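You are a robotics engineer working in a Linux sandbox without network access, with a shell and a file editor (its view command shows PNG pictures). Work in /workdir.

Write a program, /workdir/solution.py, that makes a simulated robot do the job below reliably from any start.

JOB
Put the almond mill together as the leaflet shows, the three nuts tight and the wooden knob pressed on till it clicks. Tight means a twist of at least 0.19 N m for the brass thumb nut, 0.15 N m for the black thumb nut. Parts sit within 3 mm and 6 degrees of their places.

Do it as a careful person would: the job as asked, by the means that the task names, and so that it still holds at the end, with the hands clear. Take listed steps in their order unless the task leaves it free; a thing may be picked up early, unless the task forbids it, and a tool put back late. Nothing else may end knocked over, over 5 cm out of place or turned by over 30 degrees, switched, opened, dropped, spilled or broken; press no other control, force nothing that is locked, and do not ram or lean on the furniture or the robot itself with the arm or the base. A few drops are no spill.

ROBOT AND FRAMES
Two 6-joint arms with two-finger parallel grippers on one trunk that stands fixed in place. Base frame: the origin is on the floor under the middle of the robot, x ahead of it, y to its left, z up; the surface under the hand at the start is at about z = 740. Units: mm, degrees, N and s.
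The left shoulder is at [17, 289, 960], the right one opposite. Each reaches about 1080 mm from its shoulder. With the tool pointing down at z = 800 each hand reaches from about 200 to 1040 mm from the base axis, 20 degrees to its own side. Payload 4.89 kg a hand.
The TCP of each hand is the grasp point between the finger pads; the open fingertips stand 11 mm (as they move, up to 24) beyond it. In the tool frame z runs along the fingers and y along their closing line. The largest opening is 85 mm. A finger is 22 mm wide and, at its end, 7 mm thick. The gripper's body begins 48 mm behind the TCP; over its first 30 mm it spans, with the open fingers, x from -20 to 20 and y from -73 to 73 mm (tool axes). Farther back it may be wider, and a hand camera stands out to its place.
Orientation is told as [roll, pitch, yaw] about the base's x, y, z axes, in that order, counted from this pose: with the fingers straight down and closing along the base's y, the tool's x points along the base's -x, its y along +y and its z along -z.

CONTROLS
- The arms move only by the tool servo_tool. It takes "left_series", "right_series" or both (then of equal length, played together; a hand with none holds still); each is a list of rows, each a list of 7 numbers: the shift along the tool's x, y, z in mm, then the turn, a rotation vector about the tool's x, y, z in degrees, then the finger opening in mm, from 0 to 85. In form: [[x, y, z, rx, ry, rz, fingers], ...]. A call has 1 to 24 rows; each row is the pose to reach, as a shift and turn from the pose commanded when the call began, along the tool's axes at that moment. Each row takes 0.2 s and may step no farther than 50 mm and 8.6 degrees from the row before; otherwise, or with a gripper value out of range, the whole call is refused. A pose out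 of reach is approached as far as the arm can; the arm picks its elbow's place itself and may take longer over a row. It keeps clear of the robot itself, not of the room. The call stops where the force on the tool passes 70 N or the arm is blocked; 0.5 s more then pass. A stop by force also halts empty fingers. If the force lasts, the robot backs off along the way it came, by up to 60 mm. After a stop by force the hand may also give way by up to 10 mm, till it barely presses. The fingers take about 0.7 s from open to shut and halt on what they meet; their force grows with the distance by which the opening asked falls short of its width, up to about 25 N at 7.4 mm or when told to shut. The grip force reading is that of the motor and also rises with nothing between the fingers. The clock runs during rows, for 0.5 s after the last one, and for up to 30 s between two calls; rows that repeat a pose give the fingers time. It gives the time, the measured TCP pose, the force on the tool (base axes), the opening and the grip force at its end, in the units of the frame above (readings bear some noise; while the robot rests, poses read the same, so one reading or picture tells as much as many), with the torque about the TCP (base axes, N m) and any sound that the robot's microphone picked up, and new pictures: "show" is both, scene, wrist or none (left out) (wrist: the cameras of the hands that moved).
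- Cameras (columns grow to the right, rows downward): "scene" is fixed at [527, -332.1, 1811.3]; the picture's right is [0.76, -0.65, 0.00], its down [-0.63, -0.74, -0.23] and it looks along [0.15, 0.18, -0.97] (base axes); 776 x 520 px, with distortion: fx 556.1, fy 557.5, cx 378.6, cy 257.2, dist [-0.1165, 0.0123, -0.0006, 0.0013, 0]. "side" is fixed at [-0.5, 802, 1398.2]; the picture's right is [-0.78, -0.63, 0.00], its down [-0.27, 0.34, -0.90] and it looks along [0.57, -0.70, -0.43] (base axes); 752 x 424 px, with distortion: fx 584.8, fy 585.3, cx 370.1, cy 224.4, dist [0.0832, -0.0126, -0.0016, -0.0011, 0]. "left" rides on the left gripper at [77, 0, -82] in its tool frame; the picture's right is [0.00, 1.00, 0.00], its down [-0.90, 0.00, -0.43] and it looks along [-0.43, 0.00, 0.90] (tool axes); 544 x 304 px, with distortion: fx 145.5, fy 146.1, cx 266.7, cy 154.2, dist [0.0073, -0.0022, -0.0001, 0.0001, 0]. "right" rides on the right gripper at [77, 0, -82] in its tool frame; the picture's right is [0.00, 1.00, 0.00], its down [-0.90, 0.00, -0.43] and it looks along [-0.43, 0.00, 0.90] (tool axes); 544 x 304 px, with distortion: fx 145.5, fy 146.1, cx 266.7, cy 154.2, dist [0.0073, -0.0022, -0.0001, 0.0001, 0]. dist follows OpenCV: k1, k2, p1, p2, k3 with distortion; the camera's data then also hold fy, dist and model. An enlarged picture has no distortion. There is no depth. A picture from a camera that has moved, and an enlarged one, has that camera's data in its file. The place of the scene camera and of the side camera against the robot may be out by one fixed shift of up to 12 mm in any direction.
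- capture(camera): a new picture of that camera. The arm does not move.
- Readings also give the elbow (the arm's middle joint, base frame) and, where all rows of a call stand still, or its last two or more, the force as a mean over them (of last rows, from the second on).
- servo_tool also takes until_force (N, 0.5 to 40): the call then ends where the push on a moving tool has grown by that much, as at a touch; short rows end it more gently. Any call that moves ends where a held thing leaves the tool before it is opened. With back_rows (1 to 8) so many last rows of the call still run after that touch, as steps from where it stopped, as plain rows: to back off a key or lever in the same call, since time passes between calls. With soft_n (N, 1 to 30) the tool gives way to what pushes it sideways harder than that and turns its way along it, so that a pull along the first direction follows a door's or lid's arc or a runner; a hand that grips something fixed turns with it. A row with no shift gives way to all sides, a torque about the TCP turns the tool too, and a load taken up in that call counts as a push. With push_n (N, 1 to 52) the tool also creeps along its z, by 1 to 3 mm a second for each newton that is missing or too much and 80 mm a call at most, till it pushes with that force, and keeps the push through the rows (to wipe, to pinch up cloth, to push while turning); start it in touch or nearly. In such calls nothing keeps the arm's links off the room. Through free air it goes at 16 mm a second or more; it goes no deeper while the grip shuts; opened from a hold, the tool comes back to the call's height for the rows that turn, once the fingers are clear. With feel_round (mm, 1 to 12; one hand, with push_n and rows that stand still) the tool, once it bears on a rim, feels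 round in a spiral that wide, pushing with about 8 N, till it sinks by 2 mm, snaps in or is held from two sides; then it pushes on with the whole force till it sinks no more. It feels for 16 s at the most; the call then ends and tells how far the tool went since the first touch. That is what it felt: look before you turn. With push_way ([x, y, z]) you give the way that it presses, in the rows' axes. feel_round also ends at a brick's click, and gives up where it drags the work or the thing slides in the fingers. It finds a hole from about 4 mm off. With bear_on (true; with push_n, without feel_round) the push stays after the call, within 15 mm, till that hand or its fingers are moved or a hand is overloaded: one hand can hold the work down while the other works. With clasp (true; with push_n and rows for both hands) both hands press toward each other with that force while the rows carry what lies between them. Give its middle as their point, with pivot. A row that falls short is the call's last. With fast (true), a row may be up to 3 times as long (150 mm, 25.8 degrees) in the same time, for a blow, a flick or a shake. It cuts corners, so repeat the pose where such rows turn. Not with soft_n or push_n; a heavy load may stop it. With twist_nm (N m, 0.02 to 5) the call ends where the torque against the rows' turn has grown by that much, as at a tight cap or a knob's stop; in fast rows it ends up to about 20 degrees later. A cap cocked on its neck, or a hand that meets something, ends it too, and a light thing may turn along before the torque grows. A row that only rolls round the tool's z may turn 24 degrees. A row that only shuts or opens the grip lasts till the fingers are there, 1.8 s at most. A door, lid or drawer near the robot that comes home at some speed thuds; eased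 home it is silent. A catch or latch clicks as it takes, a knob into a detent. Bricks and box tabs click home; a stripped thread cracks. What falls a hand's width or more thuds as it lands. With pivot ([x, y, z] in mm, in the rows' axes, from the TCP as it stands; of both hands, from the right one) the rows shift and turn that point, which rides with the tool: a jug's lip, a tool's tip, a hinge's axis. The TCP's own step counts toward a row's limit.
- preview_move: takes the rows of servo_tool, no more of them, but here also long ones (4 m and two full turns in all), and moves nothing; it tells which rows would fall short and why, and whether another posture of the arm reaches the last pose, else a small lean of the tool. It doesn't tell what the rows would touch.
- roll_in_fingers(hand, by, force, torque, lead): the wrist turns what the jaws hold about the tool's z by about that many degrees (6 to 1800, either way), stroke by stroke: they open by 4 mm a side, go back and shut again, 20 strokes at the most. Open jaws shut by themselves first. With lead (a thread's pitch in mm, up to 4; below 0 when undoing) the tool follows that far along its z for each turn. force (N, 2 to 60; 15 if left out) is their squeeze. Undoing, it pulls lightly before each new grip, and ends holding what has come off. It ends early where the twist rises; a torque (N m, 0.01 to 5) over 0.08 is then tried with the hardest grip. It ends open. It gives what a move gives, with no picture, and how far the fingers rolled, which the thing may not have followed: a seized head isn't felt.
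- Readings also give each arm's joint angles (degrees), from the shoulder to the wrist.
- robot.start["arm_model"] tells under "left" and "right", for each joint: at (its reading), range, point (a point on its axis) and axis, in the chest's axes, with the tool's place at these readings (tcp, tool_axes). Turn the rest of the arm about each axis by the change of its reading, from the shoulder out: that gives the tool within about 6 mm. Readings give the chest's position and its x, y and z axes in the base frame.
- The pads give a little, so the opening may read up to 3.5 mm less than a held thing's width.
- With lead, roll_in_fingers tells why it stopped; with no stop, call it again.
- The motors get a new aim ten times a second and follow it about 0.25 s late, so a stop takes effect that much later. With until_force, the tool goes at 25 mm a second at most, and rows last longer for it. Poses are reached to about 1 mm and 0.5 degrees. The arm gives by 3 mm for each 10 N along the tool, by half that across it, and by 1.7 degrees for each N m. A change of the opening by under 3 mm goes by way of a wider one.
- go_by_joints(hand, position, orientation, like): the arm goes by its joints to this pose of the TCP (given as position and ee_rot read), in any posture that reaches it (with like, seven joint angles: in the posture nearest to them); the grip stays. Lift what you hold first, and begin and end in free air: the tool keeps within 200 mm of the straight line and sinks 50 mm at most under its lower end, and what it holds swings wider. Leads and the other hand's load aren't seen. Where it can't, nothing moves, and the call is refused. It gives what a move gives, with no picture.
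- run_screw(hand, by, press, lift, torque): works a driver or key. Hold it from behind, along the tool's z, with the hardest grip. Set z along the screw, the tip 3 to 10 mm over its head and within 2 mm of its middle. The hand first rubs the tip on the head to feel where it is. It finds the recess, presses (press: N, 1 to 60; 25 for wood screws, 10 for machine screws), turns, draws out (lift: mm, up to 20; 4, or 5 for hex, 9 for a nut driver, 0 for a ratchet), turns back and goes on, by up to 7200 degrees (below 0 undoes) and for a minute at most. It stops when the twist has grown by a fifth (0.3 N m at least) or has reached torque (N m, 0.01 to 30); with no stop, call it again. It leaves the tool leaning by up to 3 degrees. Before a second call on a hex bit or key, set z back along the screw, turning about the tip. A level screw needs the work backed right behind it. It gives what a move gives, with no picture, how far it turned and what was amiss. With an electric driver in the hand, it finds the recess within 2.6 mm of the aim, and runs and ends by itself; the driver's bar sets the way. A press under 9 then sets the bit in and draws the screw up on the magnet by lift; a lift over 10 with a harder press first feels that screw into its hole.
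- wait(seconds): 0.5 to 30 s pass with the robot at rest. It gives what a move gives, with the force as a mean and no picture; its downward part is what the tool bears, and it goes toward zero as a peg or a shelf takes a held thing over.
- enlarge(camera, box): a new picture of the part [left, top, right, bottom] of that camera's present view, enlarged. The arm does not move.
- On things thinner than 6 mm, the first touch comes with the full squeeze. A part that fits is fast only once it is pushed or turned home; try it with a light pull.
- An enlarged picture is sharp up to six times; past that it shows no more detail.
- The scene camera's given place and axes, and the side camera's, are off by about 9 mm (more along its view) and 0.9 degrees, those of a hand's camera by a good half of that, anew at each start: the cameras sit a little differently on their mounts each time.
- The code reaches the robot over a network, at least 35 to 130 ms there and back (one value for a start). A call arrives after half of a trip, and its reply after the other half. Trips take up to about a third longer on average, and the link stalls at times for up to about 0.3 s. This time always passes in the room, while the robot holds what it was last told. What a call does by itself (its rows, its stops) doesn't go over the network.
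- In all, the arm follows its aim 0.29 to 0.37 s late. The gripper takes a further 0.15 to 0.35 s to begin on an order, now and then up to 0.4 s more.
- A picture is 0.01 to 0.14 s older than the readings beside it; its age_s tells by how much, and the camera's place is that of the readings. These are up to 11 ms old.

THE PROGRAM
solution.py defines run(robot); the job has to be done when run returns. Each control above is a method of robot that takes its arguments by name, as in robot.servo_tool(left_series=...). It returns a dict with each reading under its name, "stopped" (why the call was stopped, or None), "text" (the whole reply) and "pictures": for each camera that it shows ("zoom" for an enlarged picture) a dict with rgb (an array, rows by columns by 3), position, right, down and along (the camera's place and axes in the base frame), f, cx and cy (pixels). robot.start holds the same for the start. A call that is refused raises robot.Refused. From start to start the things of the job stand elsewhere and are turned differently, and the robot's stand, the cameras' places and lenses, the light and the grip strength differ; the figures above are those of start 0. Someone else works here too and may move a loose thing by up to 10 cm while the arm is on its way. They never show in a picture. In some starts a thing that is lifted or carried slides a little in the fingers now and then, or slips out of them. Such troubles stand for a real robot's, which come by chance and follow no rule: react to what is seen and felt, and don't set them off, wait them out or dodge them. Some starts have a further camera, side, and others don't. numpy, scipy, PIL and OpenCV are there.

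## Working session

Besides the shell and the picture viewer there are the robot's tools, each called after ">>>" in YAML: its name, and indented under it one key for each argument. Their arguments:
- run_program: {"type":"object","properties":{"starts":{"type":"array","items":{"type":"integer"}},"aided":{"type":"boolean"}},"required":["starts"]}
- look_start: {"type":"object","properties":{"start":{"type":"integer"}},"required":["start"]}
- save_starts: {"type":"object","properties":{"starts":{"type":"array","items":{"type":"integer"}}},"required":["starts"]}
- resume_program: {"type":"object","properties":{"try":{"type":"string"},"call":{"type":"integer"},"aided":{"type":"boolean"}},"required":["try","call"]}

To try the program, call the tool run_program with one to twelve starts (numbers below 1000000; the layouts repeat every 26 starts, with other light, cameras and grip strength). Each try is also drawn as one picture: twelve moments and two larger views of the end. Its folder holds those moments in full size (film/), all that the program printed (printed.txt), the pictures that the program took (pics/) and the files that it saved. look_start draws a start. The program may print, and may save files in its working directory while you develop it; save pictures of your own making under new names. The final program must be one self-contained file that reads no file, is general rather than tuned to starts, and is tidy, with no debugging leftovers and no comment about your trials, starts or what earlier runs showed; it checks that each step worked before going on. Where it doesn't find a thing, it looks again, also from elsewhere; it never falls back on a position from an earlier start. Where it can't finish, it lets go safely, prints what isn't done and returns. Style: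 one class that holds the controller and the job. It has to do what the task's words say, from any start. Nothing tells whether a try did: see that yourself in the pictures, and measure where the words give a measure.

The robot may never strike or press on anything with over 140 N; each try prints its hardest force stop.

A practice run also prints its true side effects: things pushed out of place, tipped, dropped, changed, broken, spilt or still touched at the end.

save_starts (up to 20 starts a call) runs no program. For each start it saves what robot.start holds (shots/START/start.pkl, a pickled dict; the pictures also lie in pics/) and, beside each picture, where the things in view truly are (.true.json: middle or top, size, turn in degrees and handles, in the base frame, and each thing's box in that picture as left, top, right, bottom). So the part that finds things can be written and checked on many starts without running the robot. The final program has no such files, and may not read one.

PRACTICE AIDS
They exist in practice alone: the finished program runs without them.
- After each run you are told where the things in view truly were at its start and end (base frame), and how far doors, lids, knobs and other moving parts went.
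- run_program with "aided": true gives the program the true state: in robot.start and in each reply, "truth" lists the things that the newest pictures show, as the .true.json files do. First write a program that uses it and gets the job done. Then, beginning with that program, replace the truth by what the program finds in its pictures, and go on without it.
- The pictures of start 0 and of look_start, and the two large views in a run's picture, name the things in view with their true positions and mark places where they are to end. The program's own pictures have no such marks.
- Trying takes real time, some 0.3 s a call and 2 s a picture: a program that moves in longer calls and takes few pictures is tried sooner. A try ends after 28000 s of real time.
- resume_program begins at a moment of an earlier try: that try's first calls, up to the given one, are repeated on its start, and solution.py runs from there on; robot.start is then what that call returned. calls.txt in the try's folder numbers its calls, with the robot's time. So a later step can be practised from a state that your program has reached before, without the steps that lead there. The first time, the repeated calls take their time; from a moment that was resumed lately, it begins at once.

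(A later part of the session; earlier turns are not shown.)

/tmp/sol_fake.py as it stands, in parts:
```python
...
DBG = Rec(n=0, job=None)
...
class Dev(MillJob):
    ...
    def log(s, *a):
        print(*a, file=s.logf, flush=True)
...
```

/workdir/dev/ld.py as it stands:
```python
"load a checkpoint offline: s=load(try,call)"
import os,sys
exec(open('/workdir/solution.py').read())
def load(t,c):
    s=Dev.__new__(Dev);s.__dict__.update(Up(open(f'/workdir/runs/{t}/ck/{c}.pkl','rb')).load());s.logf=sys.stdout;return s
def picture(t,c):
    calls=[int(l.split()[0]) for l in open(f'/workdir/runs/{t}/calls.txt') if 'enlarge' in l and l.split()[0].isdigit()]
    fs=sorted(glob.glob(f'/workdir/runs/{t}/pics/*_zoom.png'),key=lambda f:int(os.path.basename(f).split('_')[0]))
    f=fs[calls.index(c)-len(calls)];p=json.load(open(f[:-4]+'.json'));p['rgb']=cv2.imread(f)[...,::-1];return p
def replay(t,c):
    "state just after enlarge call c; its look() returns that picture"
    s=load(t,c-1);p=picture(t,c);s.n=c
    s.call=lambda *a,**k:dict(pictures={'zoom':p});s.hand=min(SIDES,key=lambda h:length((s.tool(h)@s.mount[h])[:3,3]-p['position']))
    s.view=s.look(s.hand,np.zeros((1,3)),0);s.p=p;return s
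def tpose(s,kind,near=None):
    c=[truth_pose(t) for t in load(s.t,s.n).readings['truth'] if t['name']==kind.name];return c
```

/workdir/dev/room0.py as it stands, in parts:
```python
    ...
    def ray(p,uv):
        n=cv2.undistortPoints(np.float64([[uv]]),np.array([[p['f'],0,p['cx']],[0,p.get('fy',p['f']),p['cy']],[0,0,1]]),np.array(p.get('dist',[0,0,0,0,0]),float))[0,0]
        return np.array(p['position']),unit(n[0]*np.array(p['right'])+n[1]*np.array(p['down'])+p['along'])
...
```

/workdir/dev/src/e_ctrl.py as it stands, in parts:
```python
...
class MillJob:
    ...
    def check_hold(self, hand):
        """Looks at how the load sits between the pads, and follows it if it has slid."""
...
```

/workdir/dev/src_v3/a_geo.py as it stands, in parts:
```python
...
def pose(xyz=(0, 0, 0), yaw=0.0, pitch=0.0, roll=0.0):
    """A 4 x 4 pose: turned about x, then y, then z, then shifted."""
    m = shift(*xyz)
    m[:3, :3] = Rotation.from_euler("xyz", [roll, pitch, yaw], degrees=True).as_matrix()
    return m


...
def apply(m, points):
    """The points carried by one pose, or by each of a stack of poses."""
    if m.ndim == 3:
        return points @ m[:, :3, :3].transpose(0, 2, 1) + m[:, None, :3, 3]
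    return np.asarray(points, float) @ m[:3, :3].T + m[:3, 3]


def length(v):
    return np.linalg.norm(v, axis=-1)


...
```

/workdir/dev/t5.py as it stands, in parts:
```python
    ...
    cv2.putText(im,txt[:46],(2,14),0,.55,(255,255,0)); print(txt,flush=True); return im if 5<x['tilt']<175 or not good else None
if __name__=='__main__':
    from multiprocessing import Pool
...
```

View /workdir/dev/a.png

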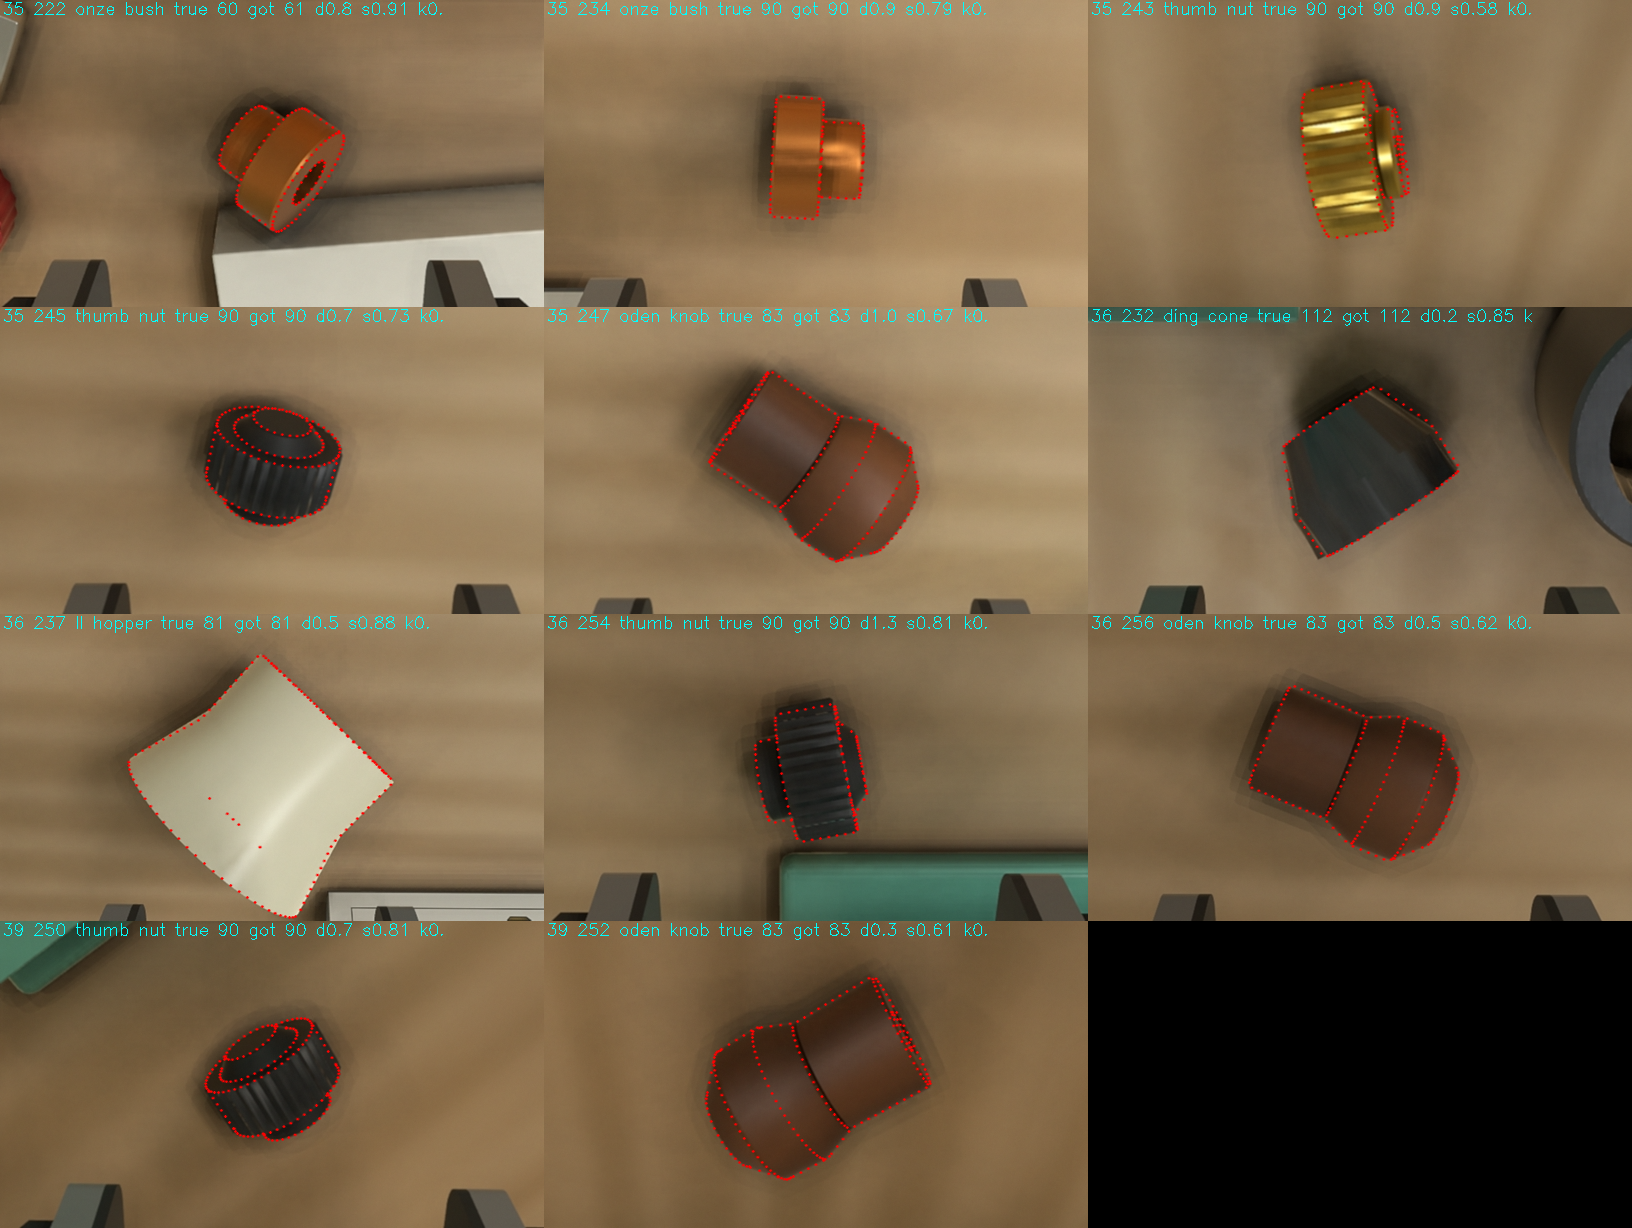

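```bash
cd /workdir/dev
grep -B4 "hold brass" ../runs/020_start34/log.txt | grep -v "^--" | cut -c1-170 | head -40; python3 - <<'E'
exec(open('/workdir/dev/ld.py').read())
ims=[]
for t,c in (('024_start35',243),('024_start35',241),('024_start36',249),('020_start34',306),('020_start34',309),('020_start34',362)):
    p=picture(t,c); im=np.ascontiguousarray(p['rgb'][...,::-1]); ims.append(cv2.resize(im,None,fx=1.5,fy=1.5,interpolation=cv2.INTER_CUBIC))
cv2.imwrite('a.png',np.vstack([np.hstack(ims[i:i+2]) for i in (0,2,4)]))
E
```

```text
40 t87 r_in/make_room_for/slide_mill/set_aside/take/check_hold/look enlarge    
  fit 40.1 take/check_hold sup 0.39 n 77 [-0.12  0.    0.    0.    0.   -0.  ] -> [ 689.53 -201.81  775.29] 0.0
  fit 40.2 check_hold/slid sup 0.52 n 77 [-0.44  0.01  0.02  0.41  0.   -0.  ] -> [ 690.2  -204.34  776.74] 0.1
  fit 40.3 check_hold/slid sup 0.51 n 77 [ 0.01  0.03  0.03 -0.89 -0.   -0.59] -> [ 689.59 -203.17  775.29] 0.0
  hold brass thumb nut [-0.12  0.    0.   -0.    0.   -0.  ] 0.39 [-0.45  0.01 -1.36 -0.    6.41 -0.  ] 0.52 T[ 0.43 -1.08 -0.3 ] yaw -0 tilt 1
42 t90 /make_room_for/slide_mill/set_aside/put_down/check_hold/look enlarge    
  fit 42.1 put_down/check_hold sup 0.31 n 77 [ 0.06  0.01  0.01  0.04  0.   -0.  ] -> [ 479.89 -226.7   782.68] -0.0
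  fit 42.2 check_hold/slid sup 0.55 n 77 [-0.07  0.    0.25  0.62  0.   -0.  ] -> [ 479.94 -226.84  781.74] 0.0
  fit 42.3 check_hold/slid sup 0.55 n 77 [ 0.1  -0.01  0.03 -0.02  0.    0.4 ] -> [ 479.15 -226.66  781.27] -0.0
  hold brass thumb nut [ 0.06  0.01  0.01 -0.    0.04 -0.  ] 0.31 [-0.06  0.    0.94 -0.    0.62 -0.  ] 0.55 T[ 0.11 -1.38  0.31] yaw 0 tilt 1
306 t485 <lambda>/fit_brass_nut/bring/fetch/take/check_hold/look enlarge    
  fit 306.1 take/check_hold sup 0.38 n 77 [-0.09  0.    0.01  0.06  0.    0.  ] -> [ 576.22 -155.35  776.13] 0.2
  fit 306.2 check_hold/slid sup 0.55 n 77 [ 0.29  0.01  0.1  -0.7  -0.   -0.  ] -> [ 583.58 -155.31  769.25] 0.2
  fit 306.3 check_hold/slid sup 0.49 n 77 [-0.27 -0.02  0.01  0.34  0.    0.16] -> [ 575.75 -154.48  776.88] 0.2
  hold brass thumb nut [-0.09  0.    0.01  0.    0.06 -0.  ] 0.38 [-6.09  0.01  6.94 -0.   -2.7   0.  ] 0.55 T[-0.16  0.35 -0.14] yaw -0 tilt 0
309 t488 <lambda>/fit_brass_nut/bring/hold_over/check_hold/look enlarge    
  fit 309.1 hold_over/check_hold sup 0.37 n 79 [ 0.07  0.   -0.    0.01 -0.   -0.  ] -> [ 673.42 -162.62  927.83] 26.0
  fit 309.2 check_hold/slid sup 0.51 n 79 [-0.16  0.02  0.05  0.38  0.   -0.01] -> [ 668.32 -165.09  933.16] 26.0
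  fit 309.3 check_hold/slid sup 0.52 n 79 [-0.03  0.    0.22 -0.07  0.   -0.26] -> [ 667.83 -165.21  933.64] 26.0
  hold brass thumb nut [ 0.07  0.   -0.   -0.    0.01  0.  ] 0.37 [ 3.31  0.02 -5.51 -0.01  4.38 -0.  ] 0.51 T[-5.49 -2.41  6.17] yaw 0 tilt 3
362 t598 <lambda>/fit_brass_nut/bring/fetch/take/check_hold/look enlarge    
  fit 362.1 take/check_hold sup 0.31 n 71 [-0.15  0.   -0.01 -0.01  0.   -0.  ] -> [ 477.87 -224.9   775.45] -0.3
  fit 362.2 check_hold/slid sup 0.58 n 71 [-0.26 -0.    0.12  0.72  0.   -0.  ] -> [ 478.7  -224.91  774.57] -0.3
  fit 362.3 check_hold/slid sup 0.56 n 71 [-0.17  0.   -0.09  0.72  0.    0.03] -> [ 477.11 -223.9   776.23] -0.2
  hold brass thumb nut [-0.15  0.   -0.01 -0.   -0.01 -0.  ] 0.31 [-2.35 -0.    0.84 -0.    2.72 -0.  ] 0.58 T[ 0.28 -0.09 -0.44] yaw 0 tilt 1
365 t602 <lambda>/fit_brass_nut/bring/hold_over/check_hold/look enlarge    
  fit 365.1 hold_over/check_hold sup 0.45 n 71 [-0.23 -0.01 -0.02 -0.02 -0.    0.  ] -> [683.19 -38.81 924.73] 25.9
  fit 365.2 check_hold/slid sup 0.49 n 71 [ 0.31 -0.01  0.09 -0.43 -0.   -0.  ] -> [684.22 -38.3  923.32] 25.9
  fit 365.3 check_hold/slid sup 0.49 n 71 [-0.17 -0.   -0.19  0.57  0.    0.42] -> [681.28 -38.81 926.14] 26.0
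  hold brass thumb nut [-0.23 -0.01 -0.02  0.   -0.02  0.  ] 0.45 [-1.1  -0.01  1.46 -0.   -0.43  0.  ] 0.49 T[-0.97 -0.09  0.3 ] yaw 0 tilt 3
```

View /workdir/dev/a.png

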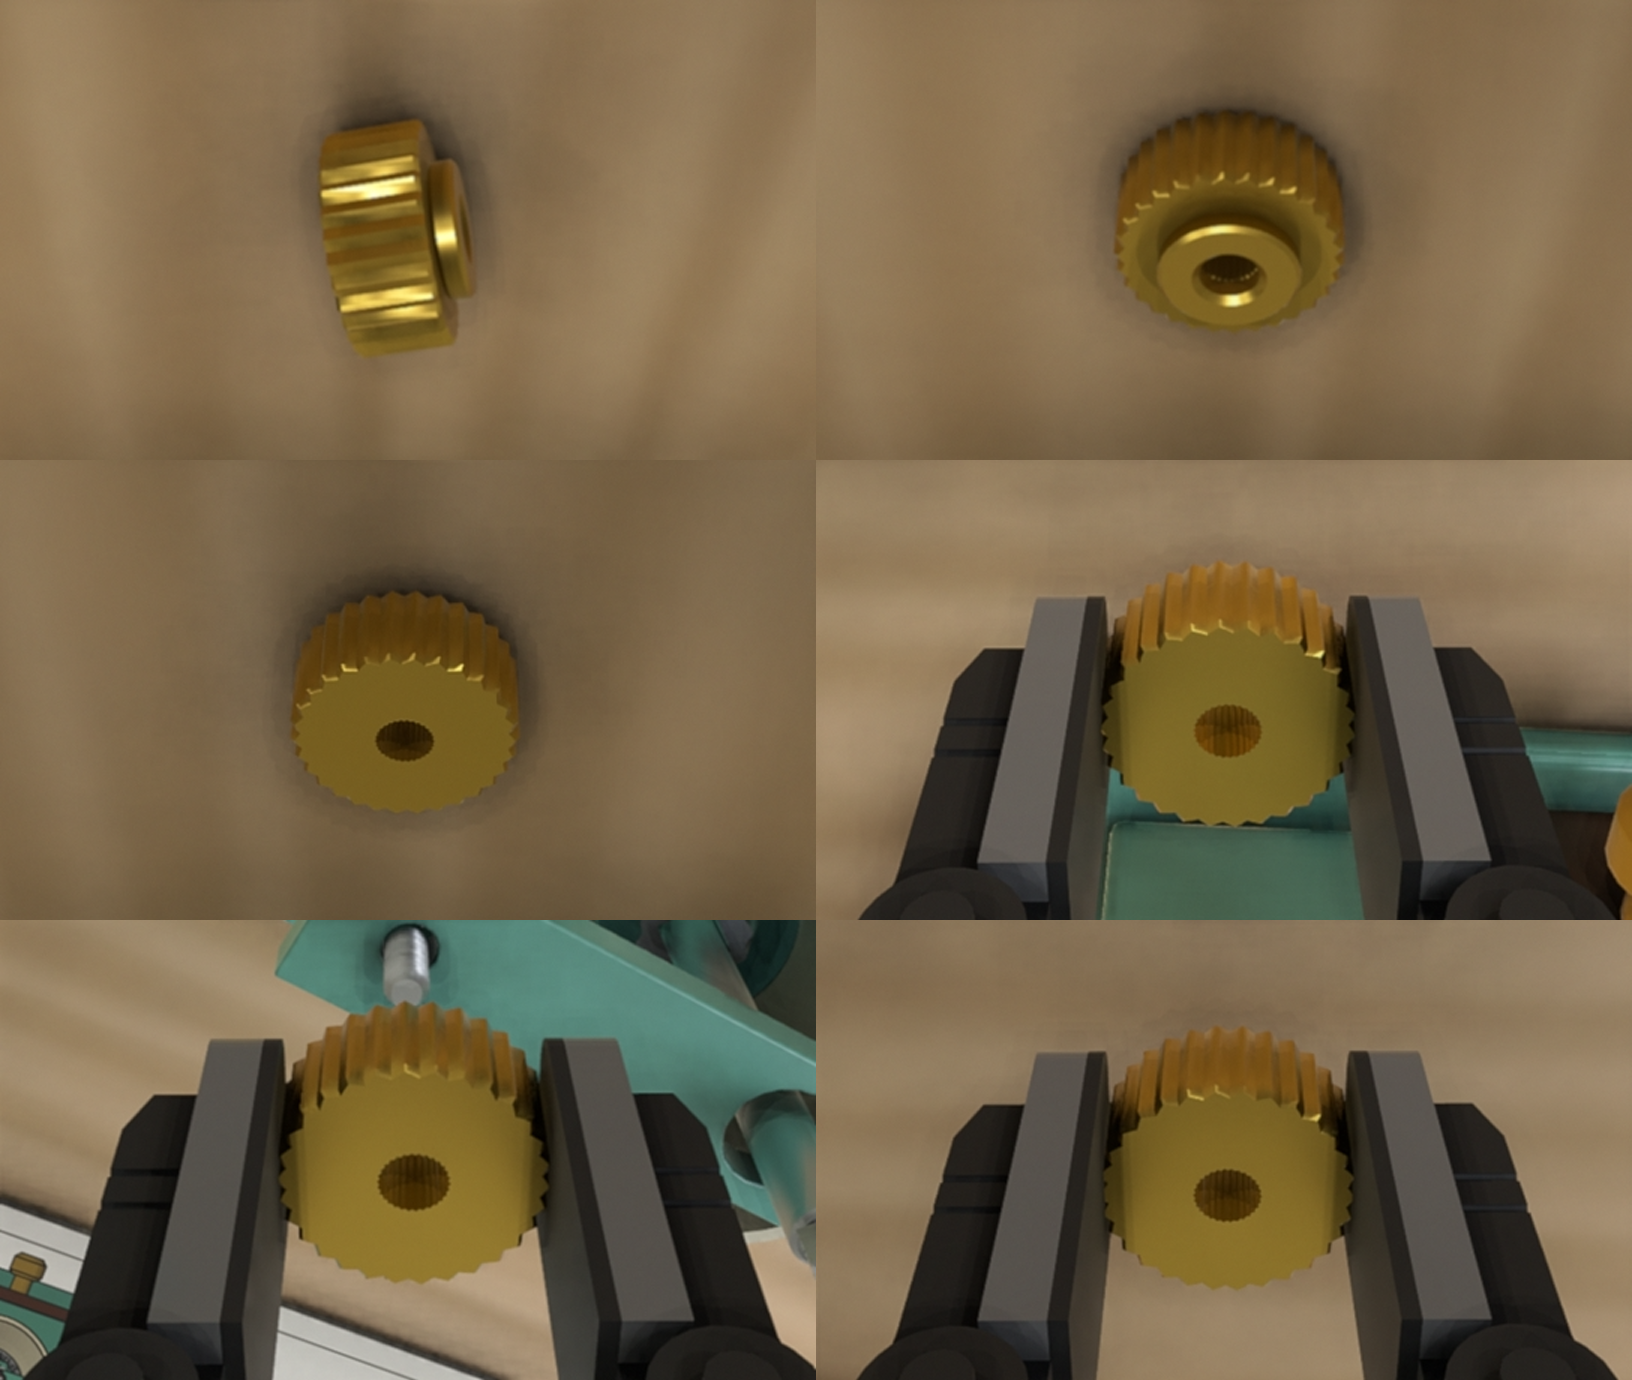

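```bash
cd /workdir/dev; cat > t6.py <<'E'
"t6.py name scales..: replays check_hold for one kind at several picture scales"
exec(open('/workdir/dev/ld.py').read()); DBG.job=None
def cases(name):
    for f in sorted(glob.glob('/workdir/runs/019*/log.txt')+glob.glob('/workdir/runs/02[0]*/log.txt')+glob.glob('/workdir/runs/02[4-9]*/log.txt')):
        c=None
        for l in open(f):
            if 'check_hold/look enlarge' in l: c=int(l.split()[0]); first='take/' in l
            if l.startswith('  hold '+name) and first and 'T[' in l: yield f.split('/')[-2],c
def scaled(p,k):
    return dict(p,rgb=cv2.resize(np.ascontiguousarray(p['rgb']),None,fx=k,fy=k,interpolation=cv2.INTER_AREA),f=p['f']*k,cx=(p['cx']+.5)*k-.5,cy=(p['cy']+.5)*k-.5)
def one(a):
    t,c=a; out=[]
    for k in map(float,sys.argv[2:]):
        s=replay(t,c); h=s.hand; th=s.load[h]; p=scaled(s.p,k); s.call=lambda *a,**kw:dict(pictures={'zoom':p})
        truth=[x for x in load(t,c).readings['truth'] if x['name']==th.kind.name]; x=min(truth,key=lambda x:length(x['centre']-th.pose[:3,3]))
        logs=[]; s.log=lambda *a:logs.append(a); s.say=lambda *a:0; s.true_hold=lambda h:''; before=th.pose.copy()
        s.check_hold(h); err=lambda at:length(apply(at,th.kind.form.middle)-x['centre'])
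        out.append((err(before),err(th.pose),abs(np.degrees(np.arccos(min(1,th.pose[2,2])))-x['tilt']),logs[0][3],logs[0][5]))
    return out
if __name__=='__main__':
    from multiprocessing import Pool
    cs=list(cases(sys.argv[1])); r=np.array(Pool(2).map(one,cs))
    for j,k in enumerate(sys.argv[2:]):
        v=r[:,j]; print(sys.argv[1],k,'n',len(v),'err before %.2f after %.2f max %.1f | tilt err %.1f max %.1f | support %.2f min %.2f wider %.2f'%(v[:,0].mean(),v[:,1].mean(),v[:,1].max(),v[:,2].mean(),v[:,2].max(),v[:,3].mean(),v[:,3].min(),v[:,4].mean()),[(cs[i][0][-7:],cs[i][1],v[i,0].round(1),v[i,1].round(1)) for i in np.nonzero(v[:,1]>2)[0]][:5])
E
export OMP_NUM_THREADS=1; for k in "brass" "black" "grinding cone" "red collar" "bronze" "wooden" "grinding ring"; do python3 t6.py "$k" 1 0.6 0.4 0.28 2>&1 | sed 's/np.float64//g' | tail -4; done
```

```text
brass 1 n 24 err before 0.70 after 1.99 max 9.9 | tilt err 2.5 max 7.5 | support 0.34 min 0.18 wider 0.52 [('start28', 275, (0.8), (2.5)), ('start28', 420, (0.5), (7.6)), ('start34', 306, (0.4), (9.9)), ('start35', 127, (0.6), (3.5)), ('start35', 139, (0.6), (3.8))]
brass 0.6 n 24 err before 0.70 after 2.02 max 5.5 | tilt err 2.2 max 5.1 | support 0.49 min 0.34 wider 0.72 [('start15', 281, (0.7), (3.0)), ('_start7', 279, (0.6), (2.3)), ('_start7', 333, (0.5), (4.0)), ('start28', 420, (0.5), (5.5)), ('start28', 436, (0.4), (3.6))]
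brass 0.4 n 24 err before 0.70 after 2.62 max 6.2 | tilt err 2.3 max 6.4 | support 0.66 min 0.45 wider 0.89 [('start15', 341, (0.8), (3.3)), ('_start3', 330, (0.5), (2.2)), ('_start7', 279, (0.6), (3.8)), ('_start7', 333, (0.5), (2.3)), ('start28', 40, (1.0), (3.8))]
brass 0.28 n 24 err before 0.70 after 2.74 max 8.3 | tilt err 1.3 max 6.2 | support 0.81 min 0.55 wider 0.96 [('start15', 341, (0.8), (5.0)), ('_start3', 330, (0.5), (4.0)), ('_start7', 279, (0.6), (5.0)), ('start28', 40, (1.0), (3.9)), ('start28', 420, (0.5), (5.8))]
black 1 n 12 err before 0.58 after 0.79 max 1.2 | tilt err 0.6 max 1.4 | support 0.61 min 0.44 wider 0.68 []
black 0.6 n 12 err before 0.58 after 0.78 max 1.2 | tilt err 0.6 max 1.0 | support 0.80 min 0.51 wider 0.87 []
black 0.4 n 12 err before 0.58 after 0.75 max 1.2 | tilt err 0.6 max 1.0 | support 0.89 min 0.83 wider 0.92 []
black 0.28 n 12 err before 0.58 after 0.72 max 1.1 | tilt err 0.6 max 1.0 | support 0.88 min 0.78 wider 0.92 []
grinding cone 1 n 16 err before 0.72 after 1.44 max 4.6 | tilt err 0.9 max 4.0 | support 0.48 min 0.26 wider 0.61 [('start27', 143, (1.0), (2.6)), ('start36', 209, (0.8), (3.8)), ('start37', 128, (0.4), (4.6))]
grinding cone 0.6 n 16 err before 0.72 after 1.41 max 4.6 | tilt err 1.2 max 4.0 | support 0.59 min 0.43 wider 0.76 [('_start3', 134, (1.2), (4.1)), ('start36', 209, (0.8), (4.6)), ('start37', 128, (0.4), (3.4))]
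grinding cone 0.4 n 16 err before 0.72 after 1.67 max 5.8 | tilt err 1.4 max 10.0 | support 0.75 min 0.61 wider 0.87 [('start15', 138, (0.5), (2.2)), ('start27', 143, (1.0), (5.2)), ('start30', 153, (0.9), (5.8)), ('start37', 128, (0.4), (3.3))]
grinding cone 0.28 n 16 err before 0.72 after 1.11 max 6.1 | tilt err 1.1 max 10.0 | support 0.88 min 0.74 wider 0.95 [('start27', 143, (1.0), (6.1))]
red collar 1 n 11 err before 0.77 after 0.88 max 1.3 | tilt err 0.5 max 1.5 | support 0.69 min 0.58 wider 0.81 []
red collar 0.6 n 11 err before 0.77 after 0.79 max 1.3 | tilt err 0.3 max 0.6 | support 0.86 min 0.79 wider 0.92 []
red collar 0.4 n 11 err before 0.77 after 0.79 max 1.3 | tilt err 0.3 max 0.6 | support 0.91 min 0.85 wider 0.96 []
red collar 0.28 n 11 err before 0.77 after 0.79 max 1.3 | tilt err 0.3 max 0.7 | support 0.96 min 0.92 wider 0.98 []
bronze 1 n 25 err before 0.67 after 1.15 max 2.7 | tilt err 0.9 max 1.9 | support 0.66 min 0.41 wider 0.87 [('start15', 396, (0.5), (2.7)), ('start28', 571, (0.8), (2.0))]
bronze 0.6 n 25 err before 0.67 after 0.85 max 3.0 | tilt err 0.3 max 0.8 | support 0.87 min 0.58 wider 0.93 [('start28', 571, (0.8), (3.0))]
bronze 0.4 n 25 err before 0.67 after 0.76 max 1.6 | tilt err 0.3 max 0.8 | support 0.96 min 0.83 wider 0.96 []
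bronze 0.28 n 25 err before 0.67 after 0.76 max 1.5 | tilt err 0.3 max 0.8 | support 0.97 min 0.89 wider 0.98 []
wooden 1 n 11 err before 0.66 after 0.80 max 1.1 | tilt err 0.3 max 1.5 | support 0.65 min 0.40 wider 0.72 []
wooden 0.6 n 11 err before 0.66 after 0.77 max 1.1 | tilt err 0.3 max 1.0 | support 0.75 min 0.64 wider 0.79 []
wooden 0.4 n 11 err before 0.66 after 0.79 max 1.1 | tilt err 0.3 max 0.9 | support 0.78 min 0.73 wider 0.81 []
wooden 0.28 n 11 err before 0.66 after 0.83 max 1.1 | tilt err 0.3 max 0.9 | support 0.81 min 0.76 wider 0.81 []
grinding ring 1 n 12 err before 0.91 after 1.10 max 1.8 | tilt err 0.3 max 0.6 | support 0.67 min 0.35 wider 0.81 []
grinding ring 0.6 n 12 err before 0.91 after 1.19 max 2.6 | tilt err 0.3 max 0.6 | support 0.82 min 0.72 wider 0.89 [('start15', 172, (0.7), (2.6))]
grinding ring 0.4 n 12 err before 0.91 after 1.13 max 2.3 | tilt err 0.5 max 2.6 | support 0.90 min 0.79 wider 0.96 [('start28', 194, (1.4), (2.3))]
grinding ring 0.28 n 12 err before 0.91 after 1.05 max 1.9 | tilt err 0.2 max 0.4 | support 0.92 min 0.85 wider 0.94 []
```

```bash
cd /workdir/dev; ls; wc -l src/*; cat mk.sh; cat x6.py; cat ed.py
```

```text
a.png
b.png
base.py
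body.pkl
c.png
cal0.py
cal1.py
col0.py
d.png
dims.py
dims2.py
e1.py
e2.py
e3.py
e4.py
e5.py
e6.py
e7.py
e8.py
ed.py
fake.py
g0.png
g1.png
geo.py
harness.py
ld.py
leaf.png
leaf_a.png
leaf_b.png
leaf_c.png
m.py
mk.sh
mosaic.py
room0.py
shapes0.py
sr.py
src
src_v0
src_v1
src_v2
src_v3
sv.py
t0.py
t1.py
t2.py
t3.py
t4.py
t5.py
t6.py
tr.py
u.py
why.py
x1.py
x2.py
x3.py
x4.py
x5.py
x6.py
x7.py
x8.py
xlib.py
   198 src/a_geo.py
   147 src/b_parts.py
   146 src/c_vision.py
   243 src/d_survey.py
   524 src/e_ctrl.py
   194 src/f_find.py
   681 src/g_job.py
  2133 total
#!/bin/bash
# mk.sh EXP : solution.py = src + harness + EXP
cd /workdir/dev; cat src/[a-y]_*.py harness.py "$1" > ../solution.py; python3 -c "import ast;ast.parse(open('../solution.py').read())"
RESUME=[]
def run(robot):
    s=Dev(robot)
    try: s.run()
    except Exception: s.say(traceback.format_exc()[-900:])
    s.save(); print('calls',s.n,'clock',round(s.readings['clock']))
def sub(path, old, new):
    s = open(path).read()
    assert s.count(old) == 1, (path, old, s.count(old))
    open(path, 'w').write(s.replace(old, new))
def between(path, start, end, new):
    s = open(path).read()
    a = s.index(start); b = s.index(end, a) if end else len(s)
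    open(path, 'w').write(s[:a] + new + s[b:])
A,B,C,D,E,F,G=('/workdir/dev/src/'+n+'.py' for n in 'a_geo b_parts c_vision d_survey e_ctrl f_find g_job'.split());H='/workdir/dev/harness.py'
```

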